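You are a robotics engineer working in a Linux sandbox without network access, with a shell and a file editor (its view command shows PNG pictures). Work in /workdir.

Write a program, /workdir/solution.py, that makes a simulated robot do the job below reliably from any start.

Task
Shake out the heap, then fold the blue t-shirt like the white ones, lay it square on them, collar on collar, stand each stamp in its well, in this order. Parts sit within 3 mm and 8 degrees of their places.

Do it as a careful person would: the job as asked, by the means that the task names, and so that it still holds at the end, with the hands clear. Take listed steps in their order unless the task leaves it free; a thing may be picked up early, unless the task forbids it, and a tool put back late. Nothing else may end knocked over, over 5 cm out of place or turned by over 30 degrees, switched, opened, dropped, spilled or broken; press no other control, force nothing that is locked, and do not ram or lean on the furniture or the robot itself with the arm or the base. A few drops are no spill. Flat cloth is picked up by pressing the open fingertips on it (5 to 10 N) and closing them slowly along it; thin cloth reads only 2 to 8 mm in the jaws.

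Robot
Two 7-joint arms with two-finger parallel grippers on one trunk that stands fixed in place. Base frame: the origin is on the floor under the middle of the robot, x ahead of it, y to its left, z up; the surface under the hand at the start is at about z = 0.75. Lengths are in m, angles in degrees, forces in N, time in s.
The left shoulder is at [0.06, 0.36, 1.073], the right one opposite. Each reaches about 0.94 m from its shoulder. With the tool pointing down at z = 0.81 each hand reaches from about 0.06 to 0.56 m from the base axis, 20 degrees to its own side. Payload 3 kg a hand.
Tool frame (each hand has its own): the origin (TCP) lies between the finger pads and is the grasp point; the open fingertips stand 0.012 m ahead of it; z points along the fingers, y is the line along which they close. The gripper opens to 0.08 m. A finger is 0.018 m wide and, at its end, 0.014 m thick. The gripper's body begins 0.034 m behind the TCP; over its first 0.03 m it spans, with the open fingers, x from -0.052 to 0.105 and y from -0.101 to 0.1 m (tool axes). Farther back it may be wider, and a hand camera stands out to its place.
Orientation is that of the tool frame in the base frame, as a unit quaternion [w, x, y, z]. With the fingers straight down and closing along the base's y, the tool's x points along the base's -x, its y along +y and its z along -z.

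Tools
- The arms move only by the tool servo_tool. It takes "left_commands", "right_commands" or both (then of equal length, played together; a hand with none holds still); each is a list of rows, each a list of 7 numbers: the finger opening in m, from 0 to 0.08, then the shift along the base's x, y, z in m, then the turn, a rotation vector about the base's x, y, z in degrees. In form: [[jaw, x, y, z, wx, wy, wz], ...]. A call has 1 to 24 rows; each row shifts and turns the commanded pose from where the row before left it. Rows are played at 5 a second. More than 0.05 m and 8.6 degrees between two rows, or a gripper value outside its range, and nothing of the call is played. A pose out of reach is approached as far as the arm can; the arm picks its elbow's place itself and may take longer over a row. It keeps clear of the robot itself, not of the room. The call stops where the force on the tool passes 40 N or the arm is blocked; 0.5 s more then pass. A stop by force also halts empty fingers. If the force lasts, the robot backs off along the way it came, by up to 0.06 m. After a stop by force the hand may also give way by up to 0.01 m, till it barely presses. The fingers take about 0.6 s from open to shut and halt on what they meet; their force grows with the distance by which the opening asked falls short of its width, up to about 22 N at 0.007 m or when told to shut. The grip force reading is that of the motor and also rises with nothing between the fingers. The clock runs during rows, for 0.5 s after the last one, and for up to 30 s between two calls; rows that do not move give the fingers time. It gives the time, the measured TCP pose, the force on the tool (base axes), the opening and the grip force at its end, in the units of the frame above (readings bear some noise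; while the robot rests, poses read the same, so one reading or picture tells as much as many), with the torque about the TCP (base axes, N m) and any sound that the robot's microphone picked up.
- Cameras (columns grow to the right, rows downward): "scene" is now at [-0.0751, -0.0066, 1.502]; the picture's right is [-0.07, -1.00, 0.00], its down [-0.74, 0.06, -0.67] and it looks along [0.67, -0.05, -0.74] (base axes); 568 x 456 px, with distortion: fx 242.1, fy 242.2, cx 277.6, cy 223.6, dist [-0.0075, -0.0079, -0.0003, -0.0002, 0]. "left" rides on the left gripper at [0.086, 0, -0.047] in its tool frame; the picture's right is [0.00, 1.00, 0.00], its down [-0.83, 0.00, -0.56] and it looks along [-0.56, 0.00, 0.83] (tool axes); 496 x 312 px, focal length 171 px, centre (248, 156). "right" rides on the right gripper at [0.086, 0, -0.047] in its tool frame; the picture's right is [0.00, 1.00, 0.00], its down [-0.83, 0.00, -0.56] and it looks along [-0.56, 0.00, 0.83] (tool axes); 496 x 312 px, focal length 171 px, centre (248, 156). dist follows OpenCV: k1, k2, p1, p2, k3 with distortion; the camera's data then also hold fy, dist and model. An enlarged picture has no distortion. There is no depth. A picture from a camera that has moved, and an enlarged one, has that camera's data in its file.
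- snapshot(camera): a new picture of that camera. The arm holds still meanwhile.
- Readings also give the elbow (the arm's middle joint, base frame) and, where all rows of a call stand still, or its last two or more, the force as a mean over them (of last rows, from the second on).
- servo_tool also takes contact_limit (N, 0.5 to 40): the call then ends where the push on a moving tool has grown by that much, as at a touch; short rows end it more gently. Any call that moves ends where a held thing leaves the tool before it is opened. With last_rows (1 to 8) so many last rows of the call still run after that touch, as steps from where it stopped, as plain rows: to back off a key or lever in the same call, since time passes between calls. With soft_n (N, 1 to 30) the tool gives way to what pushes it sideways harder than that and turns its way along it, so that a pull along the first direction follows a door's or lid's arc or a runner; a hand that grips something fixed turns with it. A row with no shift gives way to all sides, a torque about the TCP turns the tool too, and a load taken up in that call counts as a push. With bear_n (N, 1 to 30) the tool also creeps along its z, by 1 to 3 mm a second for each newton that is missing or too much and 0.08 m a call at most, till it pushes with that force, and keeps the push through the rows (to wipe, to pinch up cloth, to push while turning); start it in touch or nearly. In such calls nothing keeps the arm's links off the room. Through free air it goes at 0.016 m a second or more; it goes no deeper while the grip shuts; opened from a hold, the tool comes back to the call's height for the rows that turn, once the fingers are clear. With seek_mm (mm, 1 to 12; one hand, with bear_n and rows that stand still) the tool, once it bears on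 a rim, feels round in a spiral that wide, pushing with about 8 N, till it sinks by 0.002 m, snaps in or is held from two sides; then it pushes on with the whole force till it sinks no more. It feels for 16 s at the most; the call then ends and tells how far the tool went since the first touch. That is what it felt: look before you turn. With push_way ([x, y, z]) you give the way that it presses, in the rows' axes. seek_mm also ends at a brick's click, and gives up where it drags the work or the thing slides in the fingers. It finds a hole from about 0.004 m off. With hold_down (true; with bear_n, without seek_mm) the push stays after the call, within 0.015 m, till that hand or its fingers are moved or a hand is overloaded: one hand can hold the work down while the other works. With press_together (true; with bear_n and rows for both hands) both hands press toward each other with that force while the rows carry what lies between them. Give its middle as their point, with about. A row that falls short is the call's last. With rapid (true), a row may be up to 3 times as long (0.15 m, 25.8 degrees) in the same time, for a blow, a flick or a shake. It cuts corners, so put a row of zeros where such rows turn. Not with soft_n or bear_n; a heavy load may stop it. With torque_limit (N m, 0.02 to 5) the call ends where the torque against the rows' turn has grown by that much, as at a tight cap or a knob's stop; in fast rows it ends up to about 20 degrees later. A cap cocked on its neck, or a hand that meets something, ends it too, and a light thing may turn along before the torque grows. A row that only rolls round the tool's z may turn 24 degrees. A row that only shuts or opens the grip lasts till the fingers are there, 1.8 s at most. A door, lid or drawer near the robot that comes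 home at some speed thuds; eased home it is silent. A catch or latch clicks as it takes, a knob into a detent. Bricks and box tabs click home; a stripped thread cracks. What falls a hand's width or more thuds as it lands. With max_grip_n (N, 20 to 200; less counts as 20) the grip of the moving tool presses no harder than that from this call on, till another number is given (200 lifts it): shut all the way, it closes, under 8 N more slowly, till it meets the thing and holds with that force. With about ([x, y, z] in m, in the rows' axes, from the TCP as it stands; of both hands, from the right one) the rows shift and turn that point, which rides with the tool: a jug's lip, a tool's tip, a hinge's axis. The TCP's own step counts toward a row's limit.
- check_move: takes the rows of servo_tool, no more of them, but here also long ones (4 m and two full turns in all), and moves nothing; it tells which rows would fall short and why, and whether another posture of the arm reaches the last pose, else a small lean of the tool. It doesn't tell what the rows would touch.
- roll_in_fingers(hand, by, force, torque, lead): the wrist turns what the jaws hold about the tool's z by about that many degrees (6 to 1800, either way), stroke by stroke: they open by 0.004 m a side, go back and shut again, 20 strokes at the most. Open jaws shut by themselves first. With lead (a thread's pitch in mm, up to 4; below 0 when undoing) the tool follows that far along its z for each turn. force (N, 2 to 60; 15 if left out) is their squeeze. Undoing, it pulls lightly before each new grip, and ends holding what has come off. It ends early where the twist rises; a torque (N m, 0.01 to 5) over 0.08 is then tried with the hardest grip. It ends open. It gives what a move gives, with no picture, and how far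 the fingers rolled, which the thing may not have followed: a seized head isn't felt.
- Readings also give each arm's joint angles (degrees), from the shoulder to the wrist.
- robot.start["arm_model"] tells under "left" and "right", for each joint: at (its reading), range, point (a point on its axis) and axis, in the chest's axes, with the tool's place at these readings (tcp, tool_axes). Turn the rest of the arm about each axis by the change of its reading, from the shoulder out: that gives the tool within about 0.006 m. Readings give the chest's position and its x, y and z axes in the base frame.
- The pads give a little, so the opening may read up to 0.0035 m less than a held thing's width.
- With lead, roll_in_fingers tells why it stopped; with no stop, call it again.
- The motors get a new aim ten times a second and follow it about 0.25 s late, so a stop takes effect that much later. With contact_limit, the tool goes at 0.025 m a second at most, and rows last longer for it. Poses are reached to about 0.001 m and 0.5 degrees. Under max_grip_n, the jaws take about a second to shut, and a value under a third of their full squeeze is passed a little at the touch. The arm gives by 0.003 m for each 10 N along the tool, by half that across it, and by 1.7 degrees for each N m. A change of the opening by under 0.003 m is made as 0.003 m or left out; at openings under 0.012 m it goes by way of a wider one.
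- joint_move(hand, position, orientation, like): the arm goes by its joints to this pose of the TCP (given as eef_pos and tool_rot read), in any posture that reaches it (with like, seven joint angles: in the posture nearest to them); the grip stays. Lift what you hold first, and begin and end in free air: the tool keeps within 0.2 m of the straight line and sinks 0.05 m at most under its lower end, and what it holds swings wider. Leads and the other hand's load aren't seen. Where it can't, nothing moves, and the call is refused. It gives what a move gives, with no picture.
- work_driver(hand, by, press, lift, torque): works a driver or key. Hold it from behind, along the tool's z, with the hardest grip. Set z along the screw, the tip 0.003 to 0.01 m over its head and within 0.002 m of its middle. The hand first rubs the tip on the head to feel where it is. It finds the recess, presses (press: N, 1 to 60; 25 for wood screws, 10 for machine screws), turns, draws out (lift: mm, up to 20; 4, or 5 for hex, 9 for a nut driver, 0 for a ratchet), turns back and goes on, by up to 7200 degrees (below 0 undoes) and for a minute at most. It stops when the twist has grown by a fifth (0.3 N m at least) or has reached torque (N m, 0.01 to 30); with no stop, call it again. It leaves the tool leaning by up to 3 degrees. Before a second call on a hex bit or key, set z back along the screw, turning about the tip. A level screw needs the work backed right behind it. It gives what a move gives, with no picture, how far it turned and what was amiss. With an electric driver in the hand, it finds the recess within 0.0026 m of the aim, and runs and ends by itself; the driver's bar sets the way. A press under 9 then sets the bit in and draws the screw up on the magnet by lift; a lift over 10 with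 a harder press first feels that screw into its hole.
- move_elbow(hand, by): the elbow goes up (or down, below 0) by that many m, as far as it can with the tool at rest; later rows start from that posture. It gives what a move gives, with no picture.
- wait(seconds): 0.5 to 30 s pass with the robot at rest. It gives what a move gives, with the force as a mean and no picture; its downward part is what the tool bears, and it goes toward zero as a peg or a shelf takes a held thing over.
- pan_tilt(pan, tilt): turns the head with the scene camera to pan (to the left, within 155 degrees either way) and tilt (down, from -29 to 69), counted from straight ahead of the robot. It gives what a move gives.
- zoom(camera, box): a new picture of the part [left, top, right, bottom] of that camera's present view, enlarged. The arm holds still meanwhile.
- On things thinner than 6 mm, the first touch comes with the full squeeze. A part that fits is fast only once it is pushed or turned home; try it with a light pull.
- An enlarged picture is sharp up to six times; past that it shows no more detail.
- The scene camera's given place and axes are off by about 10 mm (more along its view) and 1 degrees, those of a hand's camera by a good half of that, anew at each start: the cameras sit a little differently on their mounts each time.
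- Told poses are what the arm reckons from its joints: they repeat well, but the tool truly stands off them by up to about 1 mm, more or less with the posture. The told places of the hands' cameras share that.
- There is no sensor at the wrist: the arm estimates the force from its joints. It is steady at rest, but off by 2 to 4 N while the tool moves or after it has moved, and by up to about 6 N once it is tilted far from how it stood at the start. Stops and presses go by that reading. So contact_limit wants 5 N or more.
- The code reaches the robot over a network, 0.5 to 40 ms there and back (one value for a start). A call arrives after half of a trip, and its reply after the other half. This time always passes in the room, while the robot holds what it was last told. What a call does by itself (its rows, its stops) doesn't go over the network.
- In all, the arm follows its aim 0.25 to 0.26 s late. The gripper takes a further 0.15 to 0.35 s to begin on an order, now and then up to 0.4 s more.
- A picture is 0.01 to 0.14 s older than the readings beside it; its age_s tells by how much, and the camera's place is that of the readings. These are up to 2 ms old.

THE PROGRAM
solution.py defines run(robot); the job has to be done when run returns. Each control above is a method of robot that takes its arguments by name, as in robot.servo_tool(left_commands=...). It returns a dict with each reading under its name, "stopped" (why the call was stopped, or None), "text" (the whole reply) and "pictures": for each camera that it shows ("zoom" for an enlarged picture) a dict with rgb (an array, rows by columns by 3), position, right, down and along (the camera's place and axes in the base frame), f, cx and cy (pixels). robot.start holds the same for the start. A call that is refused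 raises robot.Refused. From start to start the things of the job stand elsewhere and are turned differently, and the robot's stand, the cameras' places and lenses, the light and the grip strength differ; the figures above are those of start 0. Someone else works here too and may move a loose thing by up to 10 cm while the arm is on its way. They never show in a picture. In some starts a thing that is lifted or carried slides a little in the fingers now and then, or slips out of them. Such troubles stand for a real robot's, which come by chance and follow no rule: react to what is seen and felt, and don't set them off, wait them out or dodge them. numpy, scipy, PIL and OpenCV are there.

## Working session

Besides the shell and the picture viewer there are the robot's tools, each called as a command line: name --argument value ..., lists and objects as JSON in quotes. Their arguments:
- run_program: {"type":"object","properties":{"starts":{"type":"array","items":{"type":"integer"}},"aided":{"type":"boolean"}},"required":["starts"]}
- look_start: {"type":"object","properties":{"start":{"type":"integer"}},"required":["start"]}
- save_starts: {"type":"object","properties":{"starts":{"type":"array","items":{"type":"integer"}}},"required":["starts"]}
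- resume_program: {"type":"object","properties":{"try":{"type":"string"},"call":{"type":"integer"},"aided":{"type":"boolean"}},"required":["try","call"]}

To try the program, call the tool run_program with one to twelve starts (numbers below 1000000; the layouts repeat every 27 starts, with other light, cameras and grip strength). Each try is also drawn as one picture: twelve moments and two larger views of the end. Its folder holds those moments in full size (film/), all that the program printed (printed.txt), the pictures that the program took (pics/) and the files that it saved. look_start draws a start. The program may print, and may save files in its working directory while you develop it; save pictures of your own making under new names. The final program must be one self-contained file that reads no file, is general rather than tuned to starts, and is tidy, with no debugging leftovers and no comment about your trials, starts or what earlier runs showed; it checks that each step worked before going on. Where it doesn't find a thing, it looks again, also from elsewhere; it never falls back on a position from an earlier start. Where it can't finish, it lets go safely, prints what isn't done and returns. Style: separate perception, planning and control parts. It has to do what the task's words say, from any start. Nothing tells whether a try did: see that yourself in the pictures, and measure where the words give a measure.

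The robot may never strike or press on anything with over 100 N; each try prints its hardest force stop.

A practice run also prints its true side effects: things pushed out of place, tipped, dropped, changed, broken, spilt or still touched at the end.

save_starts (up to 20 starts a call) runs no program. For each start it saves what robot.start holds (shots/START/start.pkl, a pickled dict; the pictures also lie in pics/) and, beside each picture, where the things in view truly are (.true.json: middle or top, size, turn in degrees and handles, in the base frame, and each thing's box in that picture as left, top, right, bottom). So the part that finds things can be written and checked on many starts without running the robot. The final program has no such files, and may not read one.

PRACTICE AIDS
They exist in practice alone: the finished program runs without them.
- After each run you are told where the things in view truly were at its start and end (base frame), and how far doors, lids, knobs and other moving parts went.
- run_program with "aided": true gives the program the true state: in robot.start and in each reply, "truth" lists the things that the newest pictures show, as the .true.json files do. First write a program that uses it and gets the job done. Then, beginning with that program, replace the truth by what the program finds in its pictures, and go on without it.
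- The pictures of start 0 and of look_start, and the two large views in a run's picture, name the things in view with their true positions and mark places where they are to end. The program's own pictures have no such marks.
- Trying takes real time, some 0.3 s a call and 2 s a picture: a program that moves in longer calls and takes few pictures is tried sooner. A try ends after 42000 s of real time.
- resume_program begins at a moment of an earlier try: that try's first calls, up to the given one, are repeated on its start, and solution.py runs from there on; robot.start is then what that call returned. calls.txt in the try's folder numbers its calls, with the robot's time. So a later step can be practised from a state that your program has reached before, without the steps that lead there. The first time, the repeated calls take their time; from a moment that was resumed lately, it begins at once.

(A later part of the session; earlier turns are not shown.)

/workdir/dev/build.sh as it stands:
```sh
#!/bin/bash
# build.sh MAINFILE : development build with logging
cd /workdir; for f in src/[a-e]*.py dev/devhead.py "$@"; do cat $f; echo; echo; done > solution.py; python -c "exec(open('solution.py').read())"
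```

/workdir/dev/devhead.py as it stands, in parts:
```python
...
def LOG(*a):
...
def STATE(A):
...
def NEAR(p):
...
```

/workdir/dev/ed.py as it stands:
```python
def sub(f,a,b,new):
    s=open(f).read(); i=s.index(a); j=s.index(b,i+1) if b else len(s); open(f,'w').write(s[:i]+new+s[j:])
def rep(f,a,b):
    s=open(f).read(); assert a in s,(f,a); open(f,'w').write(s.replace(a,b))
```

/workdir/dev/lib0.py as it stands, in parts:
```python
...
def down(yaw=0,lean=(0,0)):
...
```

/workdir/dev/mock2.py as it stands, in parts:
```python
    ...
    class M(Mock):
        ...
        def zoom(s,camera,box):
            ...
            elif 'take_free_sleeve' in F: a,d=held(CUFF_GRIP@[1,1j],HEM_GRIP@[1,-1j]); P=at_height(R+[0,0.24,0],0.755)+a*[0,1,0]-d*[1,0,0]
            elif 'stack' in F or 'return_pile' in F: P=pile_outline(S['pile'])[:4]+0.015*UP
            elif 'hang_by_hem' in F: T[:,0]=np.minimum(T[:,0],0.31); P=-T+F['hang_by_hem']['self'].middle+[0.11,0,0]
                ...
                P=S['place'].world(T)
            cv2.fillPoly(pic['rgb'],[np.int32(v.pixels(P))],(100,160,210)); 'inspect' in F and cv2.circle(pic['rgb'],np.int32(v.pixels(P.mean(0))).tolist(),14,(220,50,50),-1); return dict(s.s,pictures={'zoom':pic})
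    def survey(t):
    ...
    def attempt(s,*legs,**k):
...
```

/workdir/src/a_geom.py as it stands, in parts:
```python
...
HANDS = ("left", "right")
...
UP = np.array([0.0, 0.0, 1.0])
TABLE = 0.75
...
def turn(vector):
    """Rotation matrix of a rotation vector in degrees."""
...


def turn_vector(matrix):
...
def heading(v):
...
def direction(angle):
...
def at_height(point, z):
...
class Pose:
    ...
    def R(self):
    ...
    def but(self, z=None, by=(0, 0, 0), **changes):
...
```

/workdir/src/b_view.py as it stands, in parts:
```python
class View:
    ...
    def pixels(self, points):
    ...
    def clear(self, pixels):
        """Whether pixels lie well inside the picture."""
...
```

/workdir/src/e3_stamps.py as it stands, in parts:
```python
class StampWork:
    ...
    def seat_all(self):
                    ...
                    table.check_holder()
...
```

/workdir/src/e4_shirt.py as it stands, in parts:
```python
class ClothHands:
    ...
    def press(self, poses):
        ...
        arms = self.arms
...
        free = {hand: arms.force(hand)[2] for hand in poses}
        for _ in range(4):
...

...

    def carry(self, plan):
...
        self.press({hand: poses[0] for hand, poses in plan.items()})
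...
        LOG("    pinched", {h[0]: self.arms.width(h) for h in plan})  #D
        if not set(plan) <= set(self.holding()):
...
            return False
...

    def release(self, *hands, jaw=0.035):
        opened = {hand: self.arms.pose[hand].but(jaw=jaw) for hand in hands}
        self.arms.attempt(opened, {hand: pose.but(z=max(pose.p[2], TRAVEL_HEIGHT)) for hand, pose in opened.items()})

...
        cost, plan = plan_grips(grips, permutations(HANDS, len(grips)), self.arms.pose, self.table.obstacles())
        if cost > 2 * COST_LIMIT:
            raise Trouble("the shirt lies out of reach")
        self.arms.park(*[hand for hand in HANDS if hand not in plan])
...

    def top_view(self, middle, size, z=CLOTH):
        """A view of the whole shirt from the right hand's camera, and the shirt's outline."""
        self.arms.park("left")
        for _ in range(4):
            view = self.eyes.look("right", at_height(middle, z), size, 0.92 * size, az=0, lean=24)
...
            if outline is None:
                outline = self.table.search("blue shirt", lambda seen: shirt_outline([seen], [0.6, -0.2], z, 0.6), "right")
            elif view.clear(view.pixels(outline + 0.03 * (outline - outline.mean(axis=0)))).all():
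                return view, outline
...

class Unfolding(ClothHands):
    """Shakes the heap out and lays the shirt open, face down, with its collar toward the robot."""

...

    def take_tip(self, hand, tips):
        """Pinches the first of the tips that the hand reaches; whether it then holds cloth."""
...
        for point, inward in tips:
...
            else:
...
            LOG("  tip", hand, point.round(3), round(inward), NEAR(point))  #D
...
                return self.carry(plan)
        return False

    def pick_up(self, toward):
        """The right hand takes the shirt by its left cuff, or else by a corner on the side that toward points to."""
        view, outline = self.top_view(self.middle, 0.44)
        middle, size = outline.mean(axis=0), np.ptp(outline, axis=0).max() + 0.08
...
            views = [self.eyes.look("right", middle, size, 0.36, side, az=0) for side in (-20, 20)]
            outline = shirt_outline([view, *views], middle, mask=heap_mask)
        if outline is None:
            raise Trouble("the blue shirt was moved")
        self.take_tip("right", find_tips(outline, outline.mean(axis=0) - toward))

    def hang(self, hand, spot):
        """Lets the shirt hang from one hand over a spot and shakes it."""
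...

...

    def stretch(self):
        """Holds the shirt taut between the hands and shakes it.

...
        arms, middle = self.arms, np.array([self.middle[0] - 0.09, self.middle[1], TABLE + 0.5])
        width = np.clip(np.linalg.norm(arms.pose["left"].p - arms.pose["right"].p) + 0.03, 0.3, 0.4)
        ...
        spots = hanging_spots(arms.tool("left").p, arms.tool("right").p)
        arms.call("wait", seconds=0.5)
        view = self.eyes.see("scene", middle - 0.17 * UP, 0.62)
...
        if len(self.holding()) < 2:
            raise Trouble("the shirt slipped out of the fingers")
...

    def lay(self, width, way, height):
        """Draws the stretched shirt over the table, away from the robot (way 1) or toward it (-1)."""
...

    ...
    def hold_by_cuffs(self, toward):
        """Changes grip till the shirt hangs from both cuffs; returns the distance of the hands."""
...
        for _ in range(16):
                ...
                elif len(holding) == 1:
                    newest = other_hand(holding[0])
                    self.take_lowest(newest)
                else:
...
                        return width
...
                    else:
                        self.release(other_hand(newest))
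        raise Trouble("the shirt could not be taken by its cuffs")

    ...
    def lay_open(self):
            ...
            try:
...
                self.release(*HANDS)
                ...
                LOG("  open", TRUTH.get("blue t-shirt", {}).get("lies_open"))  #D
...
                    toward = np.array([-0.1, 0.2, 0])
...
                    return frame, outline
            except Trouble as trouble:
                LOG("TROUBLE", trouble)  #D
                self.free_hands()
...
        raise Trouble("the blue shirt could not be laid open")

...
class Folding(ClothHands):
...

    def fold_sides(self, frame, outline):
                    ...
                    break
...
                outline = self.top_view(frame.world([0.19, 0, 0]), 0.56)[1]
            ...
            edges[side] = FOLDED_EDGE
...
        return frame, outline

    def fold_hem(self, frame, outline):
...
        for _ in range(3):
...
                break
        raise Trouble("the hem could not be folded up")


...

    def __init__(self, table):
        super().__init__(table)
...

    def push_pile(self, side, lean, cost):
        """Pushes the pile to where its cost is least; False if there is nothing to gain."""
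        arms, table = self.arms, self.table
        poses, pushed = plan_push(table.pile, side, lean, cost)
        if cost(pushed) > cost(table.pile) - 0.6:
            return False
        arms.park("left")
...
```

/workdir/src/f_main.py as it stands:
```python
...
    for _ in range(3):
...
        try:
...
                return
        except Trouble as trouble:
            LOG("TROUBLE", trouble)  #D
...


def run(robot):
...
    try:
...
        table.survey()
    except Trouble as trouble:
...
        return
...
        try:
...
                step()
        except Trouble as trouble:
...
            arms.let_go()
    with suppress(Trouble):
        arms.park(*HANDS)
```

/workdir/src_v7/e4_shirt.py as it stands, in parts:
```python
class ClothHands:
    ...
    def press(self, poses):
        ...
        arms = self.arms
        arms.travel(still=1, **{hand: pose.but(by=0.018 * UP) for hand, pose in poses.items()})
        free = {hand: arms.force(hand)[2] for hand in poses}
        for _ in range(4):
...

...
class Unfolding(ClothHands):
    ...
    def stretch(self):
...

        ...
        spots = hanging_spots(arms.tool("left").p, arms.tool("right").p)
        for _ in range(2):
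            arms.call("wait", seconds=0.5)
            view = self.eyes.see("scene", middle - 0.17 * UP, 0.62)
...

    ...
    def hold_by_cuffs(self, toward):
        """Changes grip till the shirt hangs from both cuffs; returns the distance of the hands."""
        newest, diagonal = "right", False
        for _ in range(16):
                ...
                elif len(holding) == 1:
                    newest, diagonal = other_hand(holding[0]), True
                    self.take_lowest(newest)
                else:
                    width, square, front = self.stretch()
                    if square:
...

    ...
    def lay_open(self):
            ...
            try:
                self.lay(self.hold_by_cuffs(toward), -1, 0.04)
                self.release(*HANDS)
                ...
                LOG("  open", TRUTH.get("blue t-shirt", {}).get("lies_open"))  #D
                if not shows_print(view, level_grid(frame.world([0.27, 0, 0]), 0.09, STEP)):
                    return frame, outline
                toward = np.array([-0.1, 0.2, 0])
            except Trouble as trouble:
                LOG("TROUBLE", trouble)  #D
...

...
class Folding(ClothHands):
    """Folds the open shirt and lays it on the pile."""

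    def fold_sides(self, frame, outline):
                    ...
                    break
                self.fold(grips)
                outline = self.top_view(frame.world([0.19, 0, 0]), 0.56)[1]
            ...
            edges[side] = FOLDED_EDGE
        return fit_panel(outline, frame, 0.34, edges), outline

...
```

```bash
cd /workdir; python - <<'E'
exec(open('dev/ed.py').read())
f='src/e4_shirt.py'
rep(f,'''        arms.travel(still=1, **{hand: pose.but(by=0.018 * UP) for hand, pose in poses.items()})
''','''        high, low = ({hand: pose.but(by=height * UP) for hand, pose in poses.items()} for height in (0.07, 0.018))
        arms.run(*travel_legs(arms.pose, high), {**low, "rows": 3}, low)
''')
sub(f,'    def carry(self, plan):','class Unfolding','''    def follow(self, plan, jaw=0.0):
        return self.arms.attempt(*[{**{hand: pose.but(jaw=jaw) for hand, pose in zip(plan, poses)}, "step": 0.04}
                                   for poses in zip(*plan.values())], max_grip_n=200)

    def carry(self, plan):
        """Pinches the cloth at the first of each hand's poses and follows the others; False if a hand did not keep it."""
        self.press({hand: poses[0] for hand, poses in plan.items()})
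        self.follow({hand: [self.arms.pose[hand], poses[1]] for hand, poses in plan.items()})
        LOG("    pinched", {h[0]: self.arms.width(h) for h in plan})  #D
        if not set(plan) <= set(self.holding()):
            self.follow({hand: [poses[0].but(by=0.012 * UP)] for hand, poses in plan.items()})
            return False
        return self.follow({hand: poses[2:] for hand, poses in plan.items()}) and set(plan) <= set(self.holding())

    def release(self, *hands, jaw=0.035):
        opened = {hand: self.arms.pose[hand].but(jaw=jaw) for hand in hands}
        self.arms.attempt(opened, {hand: pose.but(z=max(pose.p[2], TRAVEL_HEIGHT)) for hand, pose in opened.items()})

    def fold(self, grips, jaw):
        """Does grips together; the fingers open that far before the last point of their paths."""
        cost, plan = plan_grips(grips, permutations(HANDS, len(grips)), self.arms.pose, self.table.obstacles())
        if cost > 2 * COST_LIMIT:
            raise Trouble("the shirt lies out of reach")
        self.arms.park(*[hand for hand in HANDS if hand not in plan])
        if self.carry({hand: poses[:-1] for hand, poses in plan.items()}):
            self.follow({hand: poses[-2:] for hand, poses in plan.items()}, jaw)
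        self.release(*plan, jaw=jaw)

    def top_view(self, middle, size, z=CLOTH):
        """A view of the whole shirt from the right hand's camera, and the shirt's outline."""
        self.arms.park("left")
        for _ in range(4):
            view = self.eyes.look("right", at_height(middle, z), size, 0.92 * size, az=0, lean=24)
            self.arms.unwind("right")
            outline = shirt_outline([view], middle, z, mask=blue_mask if z == CLOTH else shirt_mask)
            if outline is None:
                outline = self.table.search("blue shirt", lambda seen: shirt_outline([seen], [0.6, -0.2], z, 0.6), "right")
            elif view.clear(view.pixels(outline + 0.03 * (outline - outline.mean(axis=0)))).all():
                return view, outline
            middle = (outline.min(axis=0) + outline.max(axis=0)) / 2
            size = min(0.62, max(size + 0.05, np.ptp(outline[:, 0]) + 0.16))
        raise Trouble("the blue shirt could not be seen whole")


''')
sub(f,'    def take_tip(self','    def hang(self','''    def take_tip(self, hand, tips):
        """Pinches the first of the tips that the hand reaches; whether it then holds cloth."""
        table, other = self.table, other_hand(hand)
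        other_arm = arm_balls(other, self.arms.pose[other])[0] + [0, 0, 0, 0.04]
        for point, inward in tips:
            if depth_inside(pile_outline(table.pile)[:4], [point])[0] > 0.004:
                point, obstacles = at_height(point, PILE_TOP + 0.003), other_arm
            else:
                point, obstacles = at_height(point, floor_at(point, table.board)), np.vstack([table.obstacles(), other_arm])
            cost, plan = plan_grips([tip_grip(hand, point, inward)], [[hand]], self.arms.pose, obstacles)
            LOG("  tip", hand, point.round(3), round(inward), NEAR(point))  #D
            if cost < COST_LIMIT and point[0] > table.edge + 0.02:
                return self.carry(plan)
        return False

    def pick_up(self, toward):
        """The right hand takes the shirt by its left cuff, or else by a corner on the side that toward points to."""
        view, outline = self.top_view(self.middle, 0.44)
        middle, size = outline.mean(axis=0), np.ptp(outline, axis=0).max() + 0.08
        if depth_inside(pile_outline(self.table.pile)[:4], [middle])[0] > 0.02:
            outline, toward = self.top_view(middle, 0.38, ON_PILE)[1], self.table.pile.R @ [0.1, -0.1, 0]
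        elif size < 0.38:
            views = [self.eyes.look("right", middle, size, 0.36, side, az=0) for side in (-20, 20)]
            outline = shirt_outline([view, *views], middle, mask=heap_mask)
        if outline is None:
            raise Trouble("the blue shirt was moved")
        self.take_tip("right", find_tips(outline, outline.mean(axis=0) - toward))

''')
sub(f,'    def stretch(self):','        arms, middle = self.arms, np','''    def stretch(self):
        """Holds the shirt taut between the hands and shakes it.

        Returns their distance, the shape in which the shirt hangs and whether its front faces the robot."""
''')
sub(f,'        for _ in range(2):\n            arms.call("wait"','    def lay(self','''        arms.call("wait", seconds=0.5)
        view = self.eyes.see("scene", middle - 0.17 * UP, 0.62)
        LOG("  stretch", round(width, 3), [NEAR(arms.tool(h).p) for h in HANDS])  #D
        if len(self.holding()) < 2:
            raise Trouble("the shirt slipped out of the fingers")
        return width, hanging_shape(view, spots), shows_print(view, spots)

''')
sub(f,'                    width, square, front = self.stretch()','        raise Trouble("the shirt could not be taken by','''                    width, shape, front = self.stretch()
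                    if width > 0.37 and hangs_square(shape):
                        return width
                    match = {hand: diagonal_match(shape, hand) + 0.1 * (hand == newest) for hand in HANDS}
                    LOG("    match", np.round(list(match.values()), 2))  #D
                    if width > 0.42 and max(match.values()) > 0.62:
                        newest = self.take_free_sleeve(max(HANDS, key=match.get), width, front)
                    else:
                        self.release(other_hand(newest))
''')
rep(f,'newest, diagonal = "right", False','newest = "right"')
rep(f,'newest, diagonal = other_hand(holding[0]), True','newest = other_hand(holding[0])')
rep(f,'self.lay(self.hold_by_cuffs(toward), -1, 0.04)','self.lay(self.hold_by_cuffs(toward), -1, 0.065)')
rep(f,'''                if not shows_print(view, level_grid(frame.world([0.27, 0, 0]), 0.09, STEP)):
                    return frame, outline
                toward = np.array([-0.1, 0.2, 0])
''','''                if shows_print(view, level_grid(frame.world([0.27, 0, 0]), 0.09, STEP)):
                    toward = np.array([-0.1, 0.2, 0])
                elif outline_area(outline) > 0.095:
                    return frame, outline
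''')
rep(f,'''                LOG("TROUBLE", trouble)  #D
                self.free_hands()
''','''                LOG("TROUBLE", trouble)  #D
                self.free_hands()
                toward = np.array([-0.1, -0.2, 0])
''')
rep(f,'"""Folds the open shirt and lays it on the pile."""','"""Folds the open shirt to a packet that lies face down."""')
rep(f,'self.fold(grips)','self.fold(grips, 0.018)')
sub(f,'        return fit_panel(outline, frame, 0.34, edges), outline',None,'''        frame = fit_panel(outline, frame, 0.34, edges)
        length, width, _ = np.ptp(frame.local(outline), axis=0)
        if length < 0.33 or width > 0.25:
            raise Trouble("the sides of the shirt did not stay folded")
        return frame, outline

    def fold_hem(self, frame, outline):
        """Returns the packet's outline, the frame at the middle of its fold, and its length."""
        for _ in range(3):
            self.fold(hem_grips(outline, frame), 0.035)
            outline, hem = self.top_view(frame.world([0.3, 0, 0]), 0.4)[1], frame
            frame = fit_panel(outline, frame, 0.13, {1: FOLDED_EDGE, -1: FOLDED_EDGE})
            length = SHIRT[:, 0].max() + 0.01 - hem.local(frame.p)[0]
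            LOG("  packet", frame.p.round(3), round(heading(frame.R[:, 0])), round(length, 3), frame.local(outline).min(0).round(3)[1], frame.local(outline).max(0).round(3)[:2])  #D
            if abs(length - PILE_LENGTH) < 0.04:
                return outline, frame, length
            if length < 0.4:
                break
        raise Trouble("the hem could not be folded up")


class Stacking(ClothHands):
    """Lays the packet on the pile, which is pushed into the reach of both hands for that and back afterwards."""

    def __init__(self, table):
        super().__init__(table)
        self.home = None

    def push_pile(self, side, lean, cost):
        """Pushes the pile to where its cost is least; False if there is nothing to gain."""
        arms, table = self.arms, self.table
        poses, pushed = plan_push(table.pile, side, lean, cost)
        if cost(pushed) > cost(table.pile) - 0.6:
            return False
        arms.park("left")
        arms.travel(right=poses[0].but(z=TRAVEL_HEIGHT + 0.07))
        arms.unwind("right")
        arms.lift_elbow("right")
        arms.attempt(*[{"right": pose, "step": 0.035} for pose in (poses[0], *poses, poses[-1])])
        LOG("    pushed", STATE(arms).split("|")[1])  #D
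        pushed = combined(arms.tool("right"), relative(tool_body(poses[-1]), pushed))
        table.pile = Body(at_height(pushed.p, PILE_TOP), turn(heading(pushed.R[:, 0]) * UP))
        back = arms.pose["right"].but(by=at_height(-0.03 * direction(arms.pose["right"].az), 0))
        arms.run(*[{"right": pose, "step": 0.035} for pose in (back, back, back.but(z=TRAVEL_HEIGHT + 0.03))])
        return True

    def fetch_pile(self, outline):
        """Pushes the pile next to the packet that has this outline."""
        table = self.table
        table.find_pile()
        self.home = self.home or table.pile
        for _ in range(3):
            LOG("  pile", table.pile.p.round(3), round(heading(table.pile.R[:, 0])), stacking_cost(table.pile, outline, table.edge).round(1))  #D
            if not self.push_pile(1, 14, lambda pile: stacking_cost(pile, outline, table.edge)):
                break
            table.find_pile()
        if stacking_cost(table.pile, outline, table.edge) > 3:
            raise Trouble("the pile could not be brought into the reach of both hands")

    def return_pile(self, load=None):
        """Pushes the pile back to where it lay; load is the frame of the packet on it, in the pile's own."""
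        def cost(pile):
            return np.hypot(np.linalg.norm(pile.p - self.home.p) / 0.02, turn_vector(pile.R @ self.home.R.T)[2] / 10)

        table = self.table
        for _ in range(3):
            if self.home is None or cost(table.pile) < 1.5 or not self.push_pile(-1, 35, cost):
                return
            if load is None:
                with suppress(Trouble):
                    table.find_pile()
            else:
                table.pile = combined(self.inspect(load)[2], relative(load, Body(np.zeros(3), np.eye(3))))
            LOG("  returned", table.pile.p.round(3), round(heading(table.pile.R[:, 0])), round(cost(table.pile), 1))  #D

    def inspect(self, load):
        """A view of the packet that lies about at load on the pile, its outline, and the frame at the middle of its fold."""
        pile = self.table.pile
        view, outline = self.top_view(pile.p, 0.38, ON_PILE)
        LOG("  stacked", (1000 * overhangs(outline, pile)).round().tolist(), round(stacking_miss(outline, pile), 3), TRUTH.get("blue t-shirt", {}).get("top_z"))  #D
        return view, outline, fit_panel(outline, combined(pile, load), 0.17, {1: FOLDED_EDGE, -1: FOLDED_EDGE})

    def lay_on_pile(self, outline, packet, length):
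        hanging, laying = stacking_plan(outline, packet, length, self.table.pile)
        for _ in range(3):
            if self.carry(hanging):
                break
            if self.arms.pose["right"].p[2] > TRAVEL_HEIGHT:
                raise Trouble("the folded shirt did not get over the pile")
            self.release(*HANDS, jaw=0.04)
        else:
            raise Trouble("the folded shirt could not be picked up")
        self.eyes.see("scene", self.table.pile.world([0.1, 0, 0.12]), 0.42)  #D
        self.arms.call("wait", seconds=1.0)
        self.eyes.see("scene", self.table.pile.world([0.1, 0, 0.12]), 0.42)  #D
        if not self.follow(laying):
            raise Trouble("the folded shirt could not be laid down")
        self.release(*HANDS, jaw=0.04)

    def stack(self, outline, packet, length):
        """Returns by how much the stacked shirt misses the pile's edges or size."""
        self.fetch_pile(outline)
        self.lay_on_pile(outline, packet, length)
        view, outline, packet = self.inspect(Body([-PILE_LENGTH / 2, 0, 0], np.eye(3)))
        pile = self.table.pile
        miss = stacking_miss(outline, pile) if shows_print(view, level_grid(at_height(pile.p, ON_PILE), 0.09, STEP)) else np.inf
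        self.return_pile(relative(pile, packet) if miss < 0.06 else None)
        return miss
''')
open('src/f_main.py','w').write('''def fold_shirt(table):
    """Shakes out, folds and stacks the shirt, anew if it comes out untidy."""
    unfolding, folding, stacking = Unfolding(table), Folding(table), Stacking(table)
    for _ in range(3):
        open_shirt = unfolding.lay_open()
        try:
            if stacking.stack(*folding.fold_hem(*folding.fold_sides(*open_shirt))) < 0.028:
                return
        except Trouble as trouble:
            LOG("TROUBLE", trouble)  #D
            unfolding.free_hands()
            stacking.return_pile()
    raise Trouble("the blue shirt does not lie neatly on the pile")


def run(robot):
    arms = Arms(robot)
    try:
        table = Table(arms, Eyes(arms))
        table.survey()
    except Trouble as trouble:
        print(f"Not done: the whole job ({trouble}).")
        return
    stamps = StampWork(table)
    for job, steps in (("folding and stacking the shirt", (stamps.clear_the_way, lambda: fold_shirt(table))),
                       ("standing the stamps in their wells", (stamps.seat_all,))):
        try:
            for step in steps:
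                step()
        except Trouble as trouble:
            print(f"Not done: {job} ({trouble}).")
            arms.let_go()
    with suppress(Trouble):
        arms.park(*HANDS)
''')
s=open('src/e3_stamps.py').read().rstrip('\n')
open('src/e3_stamps.py','w').write(s+'''
        if missing := [colour for colour in WELLS if colour not in table.seated]:
            raise Trouble("still outside: " + ", ".join(missing))
''')
E
cat > dev/b4.py <<'E'
def run(robot):
    try:
        arms=Arms(robot); eyes=Eyes(arms); table=Table(arms,eyes); table.survey(); LOG('CLEARED')
        _call=Arms.call
        def call(self,name,**k):
            r=_call(self,name,**k); CLOCK[0]=self.state['time_s']; return r
        Arms.call=call
        S=Stacking(table); Q=lambda t:LOG(t,*[np.round(arms.state[h+'_joint angles'][:3]).astype(int) for h in HANDS])
        place=folding_place(table.edge,table.board,table.obstacles()); T=outline_points(np.c_[SHIRT,np.zeros(13)],0.004)[0]
        def view(p,size):
            arms.park('left'); eyes.look('right',p,size,0.92*size,az=0,lean=24); arms.unwind('right'); Q('view')
        def air(plan,dz):
            arms.travel(**{h:q[0].but(by=dz*UP) for h,q in plan.items()}); Q('grip'); S.follow({h:[p.but(z=max(p.p[2],TABLE+dz)) for p in q] for h,q in plan.items()})
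        for side in (1,-1):
            view(place.world([.19,0,0]),.56); g=side_grips(place.world(T),place,side,table.edge,table.board,table.obstacles())
            air(plan_grips(g,permutations(HANDS),arms.pose,table.obstacles())[1],0.1); T[:,1]=np.minimum(T[:,1]*side,0.085)*side
        view(place.world([.19,0,0]),.56); air(plan_grips(hem_grips(place.world(T),place),[HANDS],arms.pose,table.obstacles())[1],0.11)
        view(place.world([.3,0,0]),.4); T[:,0]=np.maximum(T[:,0],0.215); o=place.world(T); S.fetch_pile(o)
        a,b=stacking_plan(o,Body(place.world([.215,0,0]),place.R),0.22,table.pile); air(a,0.11); Q('hang'); LOG(S.follow(b)); Q('laid'); S.release(*HANDS)
        view(table.pile.p,.38); S.return_pile(); LOG('home',S.home.p.round(3),round(heading(S.home.R[:,0])))
    except Exception: LOG(traceback.format_exc()[-700:])
E
cat > dev/run_all.py <<'E'
class Late(Trouble): pass
LIMIT=[1e9]
_call=Arms.call
def call(self,name,**k):
    r=_call(self,name,**k); CLOCK[0]=self.state['time_s']; return r
Arms.call=call
def _mark(C,name,text):
    f=getattr(C,name)
    def g(*a,**k):
        r=f(*a,**k); LOG(text); return r
    setattr(C,name,g)
_mark(StampWork,'clear_the_way','CLEARED'); _mark(Unfolding,'lay_open','OPEN'); _mark(Stacking,'stack','STACKED'); _mark(StampWork,'seat_all','SEATED')
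E
sed -i "s/P=pile_outline(S\['pile'\])\[:4\]/P=pile_outline(S['pile'])[:4]+0.015*UP/; s/cv2.fillPoly(pic\['rgb'\],\[np.int32(v.pixels(P))\],(100,160,210));/cv2.fillPoly(pic['rgb'],[np.int32(v.pixels(P))],(100,160,210)); 'inspect' in F and cv2.circle(pic['rgb'],np.int32(v.pixels(P.mean(0))).tolist(),14,(220,50,50),-1);/" dev/mock2.py
dev/build.sh src/f_main.py dev/run_all.py && python dev/mock2.py 0 9 14 16 25; tail -12 /tmp/mock/log.txt | cut -c1-150
```

```text
0 170.9 101 1 
9 169.9 101 1 
14 172.3 101 1 {'press/carry/fold/fold_sides': [0.03, 0.201, 40.522], 'follow/carry/fold/fold_sides/fold_shirt': [0.03, 0.018, 9.468], 'travel/push_pile/fetch_pile/stack': [0.783, -0.003, 21.661], 'push_pile/fetch_pile/stack/fold_shirt/<lambda>': [0.801, -0.004, 21.661]}
16 172.5 101 1 {'press/carry/fold/fold_sides': [0.031, 0.059, 23.528], 'follow/carry/fold/fold_sides/fold_shirt': [0.03, 0.019, 21.704]}
25 171.7 101 1 {'press/carry/fold/fold_sides/fold_shirt': [0.086, -0.002, 28.738], 'follow/carry/fold/fold_sides/fold_shirt': [0.086, -0.002, 28.738]}
142/5   pile [ 0.457 -0.458  0.792] 8 0.0
148/6     press {'l': ([0.5445, -0.1452, 0.769], 0.0), 'r': ([0.5449, -0.2918, 0.769], 0.0)}
148/6     press {'l': ([0.5445, -0.1452, 0.7665], 0.0), 'r': ([0.5449, -0.2918, 0.7666], 0.0)}
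149/6     press {'l': ([0.5445, -0.1452, 0.7642], 0.0), 'r': ([0.5449, -0.2918, 0.7642], 0.0)}
150/6     press {'l': ([0.5445, -0.1452, 0.7618], 0.0), 'r': ([0.5449, -0.2918, 0.7618], 0.0)}
150/6     pinched {'l': 0.004, 'r': 0.004}
162/6   stacked [[2.0, -6.0], [4.0, 15.0]] 0.015 0.858
162/6     print 217
167/6     pushed  r [0.51, -0.482, 0.77] w=0.08 F=[0.0, 0.0, 0.0] q=[5, 2, -2, 122, 0, 56, 3]
171/7   stacked [[-0.0, 0.0], [1.0, 1.0]] 0.001 0.858
171/7   returned [ 0.5   -0.6    0.792] -6 0.5
171/7 STACKED
```

```bash
cd /workdir; python - <<'E'
exec(open('dev/ed.py').read())
rep('dev/b4.py',"S.return_pile();","S.push_pile(-1,45,lambda pile:np.hypot(np.linalg.norm(pile.p-S.home.p)/0.02,turn_vector(pile.R@S.home.R.T)[2]/10)); table.find_pile(); S.return_pile();")
E
dev/build.sh dev/b4.py
```

```text
(no output)
```

run_program --starts '[9,24,14,0,5,20]'

```text
start 9: the program ran to its end; ended at 148 s after 104 calls; force stops 4, the hardest at 40 N; side effects: none; picture: runs/020_start9/film.png
truly, at the start (base frame, m): blue t-shirt middle [0.645, -0.288, 0.782], its own corners (two of the hem, then the upper outer ends) [[0.73, -0.273, 0.752], [0.654, -0.293, 0.751], [0.597, -0.19, 0.751], [0.702, -0.362, 0.751]], the middle of its top edge [0.556, -0.261, 0.752], 20% lying open; stamp holder middle [0.696, 0.076, 0.768], turned -90.0 degrees; round stamp middle [0.551, -0.078, 0.765], turned 3.0 degrees; square stamp middle [0.47, -0.13, 0.775], turned 107.0 degrees; triangular stamp middle [0.55, 0.075, 0.784], turned -80.0 degrees; hexagonal stamp middle [0.5, 0.015, 0.784], turned 89.0 degrees; oval stamp middle [0.572, 0.144, 0.784], turned 83.0 degrees; stamp board middle [0.626, 0.076, 0.754], turned -90.0 degrees; folded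 white t-shirt middle [0.613, -0.533, 0.781], turned -68.0 degrees; folded white t-shirt middle [0.615, -0.54, 0.76], turned -71.0 degrees
truly, at the end (base frame, m): blue t-shirt middle [0.65, -0.284, 0.778], its own corners (two of the hem, then the upper outer ends) [[0.731, -0.271, 0.752], [0.649, -0.279, 0.752], [0.576, -0.19, 0.751], [0.694, -0.346, 0.751]], the middle of its top edge [0.553, -0.25, 0.752], 19% lying open; stamp holder middle [0.696, 0.076, 0.768], turned -90.0 degrees; round stamp middle [0.551, -0.078, 0.765], turned 3.0 degrees; square stamp middle [0.47, -0.13, 0.775], turned 107.0 degrees; triangular stamp middle [0.55, 0.075, 0.784], turned -80.0 degrees; hexagonal stamp middle [0.5, 0.015, 0.784], turned 89.0 degrees; oval stamp middle [0.572, 0.144, 0.784], turned 83.0 degrees; folded white t-shirt middle [0.603, -0.519, 0.781], turned -70.0 degrees; folded white t-shirt middle [0.606, -0.521, 0.76], turned -72.0 degrees

start 24: the program ran to its end; ended at 142 s after 104 calls; force stops 4, the hardest at 40 N; side effects: tee pile was pushed out of place; picture: runs/020_start24/film.png
truly, at the start (base frame, m): blue t-shirt middle [0.597, -0.27, 0.782], its own corners (two of the hem, then the upper outer ends) [[0.512, -0.285, 0.752], [0.588, -0.265, 0.751], [0.645, -0.368, 0.751], [0.54, -0.196, 0.751]], the middle of its top edge [0.686, -0.297, 0.752], 20% lying open; stamp holder middle [0.646, 0.076, 0.768], turned -90.0 degrees; round stamp middle [0.403, -0.02, 0.779], turned -20.0 degrees; square stamp middle [0.406, 0.224, 0.763], turned -159.0 degrees; triangular stamp middle [0.403, 0.06, 0.779], turned 103.0 degrees; hexagonal stamp middle [0.496, 0.075, 0.784], turned 40.0 degrees; oval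 stamp middle [0.46, -0.06, 0.762], turned 118.0 degrees; stamp board middle [0.576, 0.076, 0.754], turned -90.0 degrees; folded white t-shirt middle [0.596, -0.62, 0.781], turned -61.0 degrees; folded white t-shirt middle [0.598, -0.632, 0.76], turned -64.0 degrees
truly, at the end (base frame, m): blue t-shirt middle [0.581, -0.332, 0.773], its own corners (two of the hem, then the upper outer ends) [[0.497, -0.41, 0.754], [0.585, -0.335, 0.752], [0.691, -0.356, 0.751], [0.478, -0.287, 0.751]], the middle of its top edge [0.677, -0.267, 0.753], 27% lying open; stamp holder middle [0.646, 0.076, 0.768], turned -90.0 degrees; round stamp middle [0.403, -0.02, 0.779], turned -20.0 degrees; square stamp middle [0.406, 0.224, 0.763], turned -159.0 degrees; triangular stamp middle [0.403, 0.06, 0.779], turned 103.0 degrees; hexagonal stamp middle [0.496, 0.075, 0.784], turned 40.0 degrees; oval stamp middle [0.46, -0.06, 0.762], turned 118.0 degrees; folded white t-shirt middle [0.554, -0.555, 0.781], turned -76.0 degrees; folded white t-shirt middle [0.554, -0.552, 0.76], turned -78.0 degrees

start 14: the program ran to its end; ended at 146 s after 108 calls; force stops 3, the hardest at 40 N; side effects: none; picture: runs/020_start14/film.png
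truly, at the start (base frame, m): blue t-shirt middle [0.695, -0.238, 0.782], its own corners (two of the hem, then the upper outer ends) [[0.78, -0.224, 0.752], [0.704, -0.243, 0.751], [0.647, -0.14, 0.751], [0.752, -0.312, 0.751]], the middle of its top edge [0.605, -0.211, 0.752], 20% lying open; stamp holder middle [0.746, 0.126, 0.768], turned -90.0 degrees; round stamp middle [0.542, 0.042, 0.784], turned -37.0 degrees; square stamp middle [0.657, 0.196, 0.784], turned -7.0 degrees; triangular stamp middle [0.655, -0.026, 0.767], turned 10.0 degrees; hexagonal stamp middle [0.565, 0.21, 0.784], turned 27.0 degrees; oval stamp middle [0.479, 0.12, 0.761], turned 121.0 degrees; stamp board middle [0.676, 0.126, 0.754], turned -90.0 degrees; folded white t-shirt middle [0.714, -0.523, 0.781], turned -61.0 degrees; folded white t-shirt middle [0.716, -0.534, 0.76], turned -63.0 degrees
truly, at the end (base frame, m): blue t-shirt middle [0.686, -0.214, 0.777], its own corners (two of the hem, then the upper outer ends) [[0.776, -0.224, 0.752], [0.692, -0.221, 0.751], [0.644, -0.101, 0.751], [0.714, -0.287, 0.751]], the middle of its top edge [0.594, -0.161, 0.752], 20% lying open; stamp holder middle [0.746, 0.126, 0.768], turned -90.0 degrees; round stamp middle [0.542, 0.042, 0.784], turned -37.0 degrees; square stamp middle [0.657, 0.196, 0.784], turned -7.0 degrees; triangular stamp middle [0.655, -0.026, 0.767], turned 10.0 degrees; hexagonal stamp middle [0.565, 0.21, 0.784], turned 27.0 degrees; oval stamp middle [0.479, 0.12, 0.761], turned 121.0 degrees; folded white t-shirt middle [0.708, -0.514, 0.781], turned -63.0 degrees; folded white t-shirt middle [0.71, -0.52, 0.76], turned -64.0 degrees

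start 0: the program ran to its end; ended at 115 s after 85 calls; force stops 0; side effects: none; picture: runs/020_start0/film.png
truly, at the start (base frame, m): blue t-shirt middle [0.595, -0.238, 0.782], its own corners (two of the hem, then the upper outer ends) [[0.68, -0.224, 0.752], [0.604, -0.243, 0.751], [0.547, -0.14, 0.751], [0.652, -0.312, 0.751]], the middle of its top edge [0.505, -0.211, 0.752], 20% lying open; stamp holder middle [0.646, 0.126, 0.768], turned -90.0 degrees; round stamp middle [0.434, 0.042, 0.784], turned -55.0 degrees; square stamp middle [0.528, 0.112, 0.784], turned 146.0 degrees; triangular stamp middle [0.465, 0.124, 0.784], turned -115.0 degrees; hexagonal stamp middle [0.544, -0.021, 0.764], turned -147.0 degrees; oval stamp middle [0.44, 0.236, 0.775], turned 153.0 degrees; stamp board middle [0.576, 0.126, 0.754], turned -90.0 degrees; folded white t-shirt middle [0.588, -0.493, 0.781], turned -83.0 degrees; folded white t-shirt middle [0.59, -0.497, 0.76], turned -85.0 degrees
truly, at the end (base frame, m): blue t-shirt middle [0.611, -0.335, 0.771], its own corners (two of the hem, then the upper outer ends) [[0.694, -0.271, 0.752], [0.624, -0.313, 0.752], [0.541, -0.238, 0.751], [0.671, -0.398, 0.752]], the middle of its top edge [0.516, -0.335, 0.752], 24% lying open; stamp holder middle [0.646, 0.126, 0.768], turned -90.0 degrees; round stamp middle [0.434, 0.042, 0.784], turned -55.0 degrees; square stamp middle [0.528, 0.112, 0.784], turned 146.0 degrees; triangular stamp middle [0.465, 0.124, 0.784], turned -115.0 degrees; hexagonal stamp middle [0.544, -0.021, 0.764], turned -147.0 degrees; oval stamp middle [0.44, 0.236, 0.775], turned 153.0 degrees; folded white t-shirt middle [0.556, -0.5, 0.781], turned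 -103.0 degrees; folded white t-shirt middle [0.552, -0.504, 0.76], turned -105.0 degrees

start 5: the program ran to its end; ended at 51 s after 61 calls; force stops 0; side effects: none; picture: runs/020_start5/film.png
truly, at the start (base frame, m): blue t-shirt middle [0.647, -0.12, 0.782], its own corners (two of the hem, then the upper outer ends) [[0.562, -0.135, 0.752], [0.638, -0.115, 0.751], [0.695, -0.218, 0.751], [0.59, -0.046, 0.751]], the middle of its top edge [0.736, -0.147, 0.752], 20% lying open; stamp holder middle [0.696, 0.226, 0.768], turned -90.0 degrees; round stamp middle [0.597, 0.07, 0.765], turned -161.0 degrees; square stamp middle [0.584, 0.258, 0.784], turned -70.0 degrees; triangular stamp middle [0.512, 0.152, 0.784], turned 162.0 degrees; hexagonal stamp middle [0.475, 0.224, 0.784], turned 17.0 degrees; oval stamp middle [0.453, 0.308, 0.78], turned 16.0 degrees; stamp board middle [0.626, 0.226, 0.754], turned -90.0 degrees; folded white t-shirt middle [0.63, -0.411, 0.781], turned -114.0 degrees; folded white t-shirt middle [0.624, -0.413, 0.76], turned -117.0 degrees
truly, at the end (base frame, m): blue t-shirt middle [0.647, -0.12, 0.782], its own corners (two of the hem, then the upper outer ends) [[0.562, -0.135, 0.752], [0.638, -0.115, 0.751], [0.695, -0.218, 0.751], [0.59, -0.046, 0.751]], the middle of its top edge [0.736, -0.147, 0.752], 20% lying open; stamp holder middle [0.696, 0.226, 0.768], turned -90.0 degrees; round stamp middle [0.597, 0.07, 0.765], turned -161.0 degrees; square stamp middle [0.584, 0.258, 0.784], turned -70.0 degrees; triangular stamp middle [0.512, 0.152, 0.784], turned 162.0 degrees; hexagonal stamp middle [0.475, 0.224, 0.784], turned 17.0 degrees; oval stamp middle [0.453, 0.308, 0.78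], turned 16.0 degrees; stamp board middle [0.626, 0.226, 0.754], turned -90.0 degrees

start 20: the program ran to its end; ended at 143 s after 102 calls; force stops 3, the hardest at 40 N; side effects: none; picture: runs/020_start20/film.png
truly, at the start (base frame, m): blue t-shirt middle [0.695, -0.138, 0.782], its own corners (two of the hem, then the upper outer ends) [[0.78, -0.124, 0.752], [0.704, -0.143, 0.751], [0.647, -0.04, 0.751], [0.752, -0.212, 0.751]], the middle of its top edge [0.606, -0.111, 0.752], 20% lying open; stamp holder middle [0.746, 0.226, 0.768], turned -90.0 degrees; round stamp middle [0.639, 0.231, 0.784], turned -114.0 degrees; square stamp middle [0.628, 0.314, 0.784], turned 23.0 degrees; triangular stamp middle [0.565, 0.224, 0.784], turned -115.0 degrees; hexagonal stamp middle [0.624, 0.15, 0.784], turned 23.0 degrees; oval stamp middle [0.564, 0.29, 0.784], turned -30.0 degrees; stamp board middle [0.676, 0.226, 0.754], turned -90.0 degrees; folded white t-shirt middle [0.67, -0.424, 0.781], turned -66.0 degrees; folded white t-shirt middle [0.672, -0.433, 0.76], turned -69.0 degrees
truly, at the end (base frame, m): blue t-shirt middle [0.694, -0.151, 0.776], its own corners (two of the hem, then the upper outer ends) [[0.78, -0.124, 0.752], [0.704, -0.144, 0.752], [0.639, -0.043, 0.751], [0.752, -0.212, 0.751]], the middle of its top edge [0.603, -0.113, 0.752], 20% lying open; stamp holder middle [0.746, 0.226, 0.768], turned -90.0 degrees; round stamp middle [0.639, 0.231, 0.784], turned -114.0 degrees; square stamp middle [0.628, 0.314, 0.784], turned 23.0 degrees; triangular stamp middle [0.565, 0.224, 0.784], turned -115.0 degrees; hexagonal stamp middle [0.624, 0.15, 0.784], turned 23.0 degrees; oval stamp middle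 [0.564, 0.29, 0.784], turned -30.0 degrees; folded white t-shirt middle [0.661, -0.399, 0.781], turned -69.0 degrees; folded white t-shirt middle [0.662, -0.4, 0.76], turned -71.0 degrees; stamp board middle [0.676, 0.226, 0.754], turned -90.0 degrees
```

```bash
cd /workdir; for s in 9 24 14 20 0 5; do echo == $s; sed -n '/CLEARED/,$p' runs/020_start$s/log.txt | grep -av 'plan\|CLEARED\|File\|\^' | sed -E 's/\(the readings.*\| r/ r/; s/stopped in row.*\| r/STOP r/; s/w=[0-9.]* //; s/elbow (left|right) ([0-9.]*).*/elbow \1 \2/; s/^([0-9]+)\/[0-9]+ +/\1 /; s/,//g; s/ +/ /g' | cut -c1-150 | tr '\n' '|'; echo; done
```

```text
== 9
36 view [ -3 20 -10] [ 3 -32 19]|43 grip [46 66 26] [-6 41 10]|52 view [-42 23 35] [ 7 -31 16]|56 grip [ 9 20 33] [14 56 17]|64 view [-44 23 37] [ 1 -32 21]|68 grip [ 9 68 37] [-8 46 20]|78 view [-30 20 21] [ 4 -38 34]|80 pile [ 0.615 -0.532 0.792] 22 8.6|88 pushed r [0.605 -0.509 0.77] F=[-1.8 0.0 -0.1] q=[-4 37 -13 114 29 42 30]|91 pile [ 0.563 -0.41 0.792] 24 0.8|95 grip [14 37 28] [ 6 13 5]|100 hang [39 56 23] [-14 26 3]|103 True|103 laid [53 68 20] [-21 19 -1]|111 view [-24 20 13] [ -3 -36 -5]|117 unwind right [-67. -39. 91. 150. -12. 30. -79.] [ 23. 1. -1. 144. -62. 53. -45.] 0.0004|120 !! 8 14 0.003 STOP r [0.537 -0.353 0.771] F=[-2.9 -0.9 0.3] q=[18 28 -8 135 -84 40 -25]|120 pushed r [0.537 -0.353 0.771] F=[-2.9 -0.9 0.3] q=[18 28 -8 135 -84 40 -25]|128 !! 7 12 0.005 STOP r [0.548 -0.372 0.772] F=[-0.9 -0.2 0.4] q=[11 27 -8 134 -78 30 -35]|128 pushed r [0.548 -0.372 0.772] F=[-0.9 -0.2 0.4] q=[11 27 -8 134 -78 30 -35]|132 returned [ 0.585 -0.469 0.792] 21 3.5|136 !! 7 11 0.006 STOP r [0.555 -0.402 0.772] F=[-1.8 -0.1 0.2] q=[5 27 -6 133 -81 30 -35]|136 pushed r [0.555 -0.402 0.772] F=[-1.8 -0.1 0.2] q=[5 27 -6 133 -81 30 -35]|140 returned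 [ 0.597 -0.497 0.792] 20 2.0|144 !! 7 10 0.009 STOP r [0.55 -0.43 0.771] F=[-1.5 -1.0 -0.3] q=[0 27 -4 134 -84 30 -36]|144 pushed r [0.55 -0.43 0.771] F=[-1.5 -1.0 -0.3] q=[0 27 -4 134 -84 30 -36]|148 returned [ 0.605 -0.519 0.792] 20 0.9|148 home [ 0.615 -0.532 0.792] 22|
== 24
35 view [ -3 19 -10] [ -6 -37 26]|42 grip [47 66 26] [-14 40 18]|51 view [-41 23 34] [ -3 -36 24]|55 grip [-2 16 38] [ 9 60 26]|63 view [-40 22 33] [ -9 -38 29]|66 grip [12 67 36] [-18 47 32]|75 view [-26 20 16] [ -4 -46 45]|77 pile [ 0.598 -0.62 0.792] 29 13.0|86 pushed r [0.498 -0.504 0.771] F=[0.0 -1.7 -0.1] q=[-10 25 -8 137 37 28 37]|89 pile [ 0.528 -0.396 0.792] 5 0.4|93 grip [19 35 24] [ 7 11 4]|98 hang [36 56 25] [-14 14 -2]|101 True|101 laid [47 54 18] [-17 9 -3]|108 view [-20 19 10] [ -6 -41 12]|115 unwind right [-77. -23. 103. 139. -24. 55. -54.] [ 48. 6. -21. 136. -43. 65. -39.] 0.0006|118 !! 14 20 0.011 STOP r [0.497 -0.449 0.771] F=[-0.6 -0.6 2.7] q=[41 33 -43 141 -90 22 -18]|118 pushed r [0.497 -0.449 0.771] F=[-0.6 -0.6 2.7] q=[41 33 -43 141 -90 22 -18]|126 !! 6 12 0.003 STOP r [0.482 -0.459 0.77] F=[-0.4 0.9 0.9] q=[38 32 -46 144 -75 12 -31]|126 pushed r [0.482 -0.459 0.77] F=[-0.4 0.9 0.9] q=[38 32 -46 144 -75 12 -31]|130 returned [ 0.555 -0.552 0.792] 14 4.3|133 !! 6 12 0.005 STOP r [0.483 -0.463 0.77] F=[-1.3 -0.7 1.3] q=[37 31 -45 144 -76 12 -31]|133 pushed r [0.483 -0.463 0.77] F=[-1.3 -0.7 1.3] q=[37 31 -45 144 -76 12 -31]|136 returned [ 0.555 -0.555 0.792] 14 4.2|139 !! 6 12 0.003 STOP r [0.481 -0.465 0.77] F=[-1.1 1.0 -1.7] q=[37 31 -46 144 -80 11 -28]|139 pushed r [0.481 -0.465 0.77] F=[-1.1 1.0 -1.7] q=[37 31 -46 144 -80 11 -28]|142 returned [ 0.556 -0.556 0.792] 14 4.1|142 home [ 0.598 -0.62 0.792] 29|
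== 14
34 view [-5 19 -9] [-22 -30 45]|42 grip [39 59 26] [-19 53 34]|50 view [-44 23 37] [-17 -28 40]|55 grip [ 2 66 38] [-81 -41 130]|70 unwind right [-100. 28. 138. 127. -39. 60. -127.] [ 30. -20. -0. 129. -16. 51. -143.] 0.0014|70 view [-49 25 43] [ 30 -20 0]|73 grip [ 8 67 34] [13 55 -4]|83 view [-37 22 29] [ 31 -26 3]|85 pile [ 0.717 -0.522 0.792] 29 12.0|94 pushed r [0.694 -0.443 0.769] F=[-0.7 -1.3 -1.6] q=[30 61 -50 93 61 67 18]|97 pile [ 0.62 -0.362 0.792] 32 1.0|101 grip [ 3 37 33] [ 52 23 -37]|105 hang [32 54 26] [ 14 44 -34]|108 True|108 laid [48 67 22] [ 23 34 -39]|115 view [-31 20 22] [ 39 -31 -41]|120 !! 8 17 0.002 STOP r [0.587 -0.31 0.771] F=[0.4 -0.8 -0.1] q=[18 32 -4 127 -84 40 -31]|120 pushed r [0.587 -0.31 0.771] F=[0.4 -0.8 -0.1] q=[18 32 -4 127 -84 40 -31]|128 !! 8 15 0.006 STOP r [0.607 -0.337 0.773] F=[1.0 0.3 0.5] q=[11 32 -5 125 -75 30 -44]|128 pushed r [0.607 -0.337 0.773] F=[1.0 0.3 0.5] q=[11 32 -5 125 -75 30 -44]|131 returned [ 0.656 -0.431 0.792] 27 5.5|135 !! 8 13 0.004 STOP r [0.626 -0.379 0.772] F=[1.3 -0.3 0.5] q=[6 34 -4 122 -76 30 -46]|135 pushed r [0.626 -0.379 0.772] F=[1.3 -0.3 0.5] q=[6 34 -4 122 -76 30 -46]|138 returned [ 0.679 -0.471 0.792] 26 3.2|142 pushed r [0.636 -0.439 0.773] F=[-2.5 5.4 7.7] q=[-3 34 -3 120 -83 27 -48]|146 returned [ 0.711 -0.516 0.792] 27 0.5|146 home [ 0.717 -0.522 0.792] 29|
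== 20
36 view [-7 19 -6] [ -5 -21 33]|44 grip [35 57 27] [-8 51 22]|52 view [-47 24 42] [ -2 -20 30]|58 grip [-12 19 40] [ 7 67 33]|67 view [-35 21 26] [-20 -26 46]|70 grip [ 9 65 31] [-7 64 36]|80 view [-26 20 16] [ -9 -33 49]|82 pile [ 0.673 -0.424 0.792] 24 4.9|90 pushed r [0.627 -0.424 0.769] F=[-0.3 -0.2 -1.2] q=[-9 35 1 117 23 35 52]|93 pile [ 0.629 -0.312 0.792] 13 0.4|97 grip [ 8 33 26] [-10 22 27]|102 hang [28 54 24] [-32 39 38]|105 True|105 laid [41 52 14] [-47 26 38]|113 view [-21 20 11] [-25 -26 33]|120 unwind right [-79. -61. 103. 121. 19. 55. -89.] [ 61. 22. -32. 119. -36. 62. -51.] 0.0009|123 !! 9 14 0.007 STOP r [0.584 -0.269 0.772] F=[-0.3 1.8 -0.9] q=[54 40 -35 124 -45 34 -44]|123 pushed r [0.584 -0.269 0.772] F=[-0.3 1.8 -0.9] q=[54 40 -35 124 -45 34 -44]|131 !! 8 12 0.002 STOP r [0.599 -0.295 0.772] F=[0.3 1.3 0.5] q=[47 38 -34 126 -39 24 -55]|131 pushed r [0.599 -0.295 0.772] F=[0.3 1.3 0.5] q=[47 38 -34 126 -39 24 -55]|135 returned [ 0.656 -0.388 0.792] 21 2.0|139 !! 7 10 0.004 STOP r [0.613 -0.307 0.771] F=[-0.6 0.8 -0.4] q=[44 39 -33 124 -40 24 -57]|139 pushed r [0.613 -0.307 0.771] F=[-0.6 0.8 -0.4] q=[44 39 -33 124 -40 24 -57]|143 returned [ 0.662 -0.401 0.792] 21 1.3|143 home [ 0.673 -0.424 0.792] 24|
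== 0
34 view [ -3 19 -10] [ 16 -28 11]|40 grip [41 60 28] [ 4 41 1]|49 view [-42 22 35] [ 21 -28 6]|53 grip [13 18 26] [22 58 8]|61 view [-38 22 30] [ 16 -28 11]|64 grip [10 66 35] [ 3 46 8]|74 view [-30 20 20] [ 22 -36 13]|76 pile [ 0.59 -0.494 0.792] 7 6.3|84 pushed r [0.584 -0.482 0.769] F=[3.1 -2.5 -0.8] q=[11 36 -25 121 46 41 33]|87 pile [ 0.567 -0.376 0.792] 10 0.2|92 grip [12 34 27] [ 26 14 -12]|97 hang [33 56 25] [ 1 23 -16]|99 True|99 laid [44 56 19] [ 1 15 -17]|106 view [-23 20 13] [ 13 -36 -18]|112 pushed r [0.571 -0.38 0.775] F=[-2.4 7.8 19.9] q=[-20 35 28 126 -84 61 -26]|115 home [ 0.59 -0.494 0.792] 7|
== 5
44 view [-5 20 -8] [ 18 -21 13]|49 !! 6 18 0.023 None left hand out of reach approached as far as the arm can: row 7 (row 7: the arm would meet the other arm; short by 0.021 m and 4.|51 !! 0 11 0.092 None left hand out of reach approached as far as the arm can: row 1 (row 1: the arm would meet the other arm; short by 0.095 m and 18|51 [:1]=np.minimum(T[:1]*side0.085)*side| self.run(*travel_legs(self.pose goals) *[goals] * still)| raise Trouble("a hand could not follow its path")|<run_path>.Trouble: a hand could not follow its path||
```

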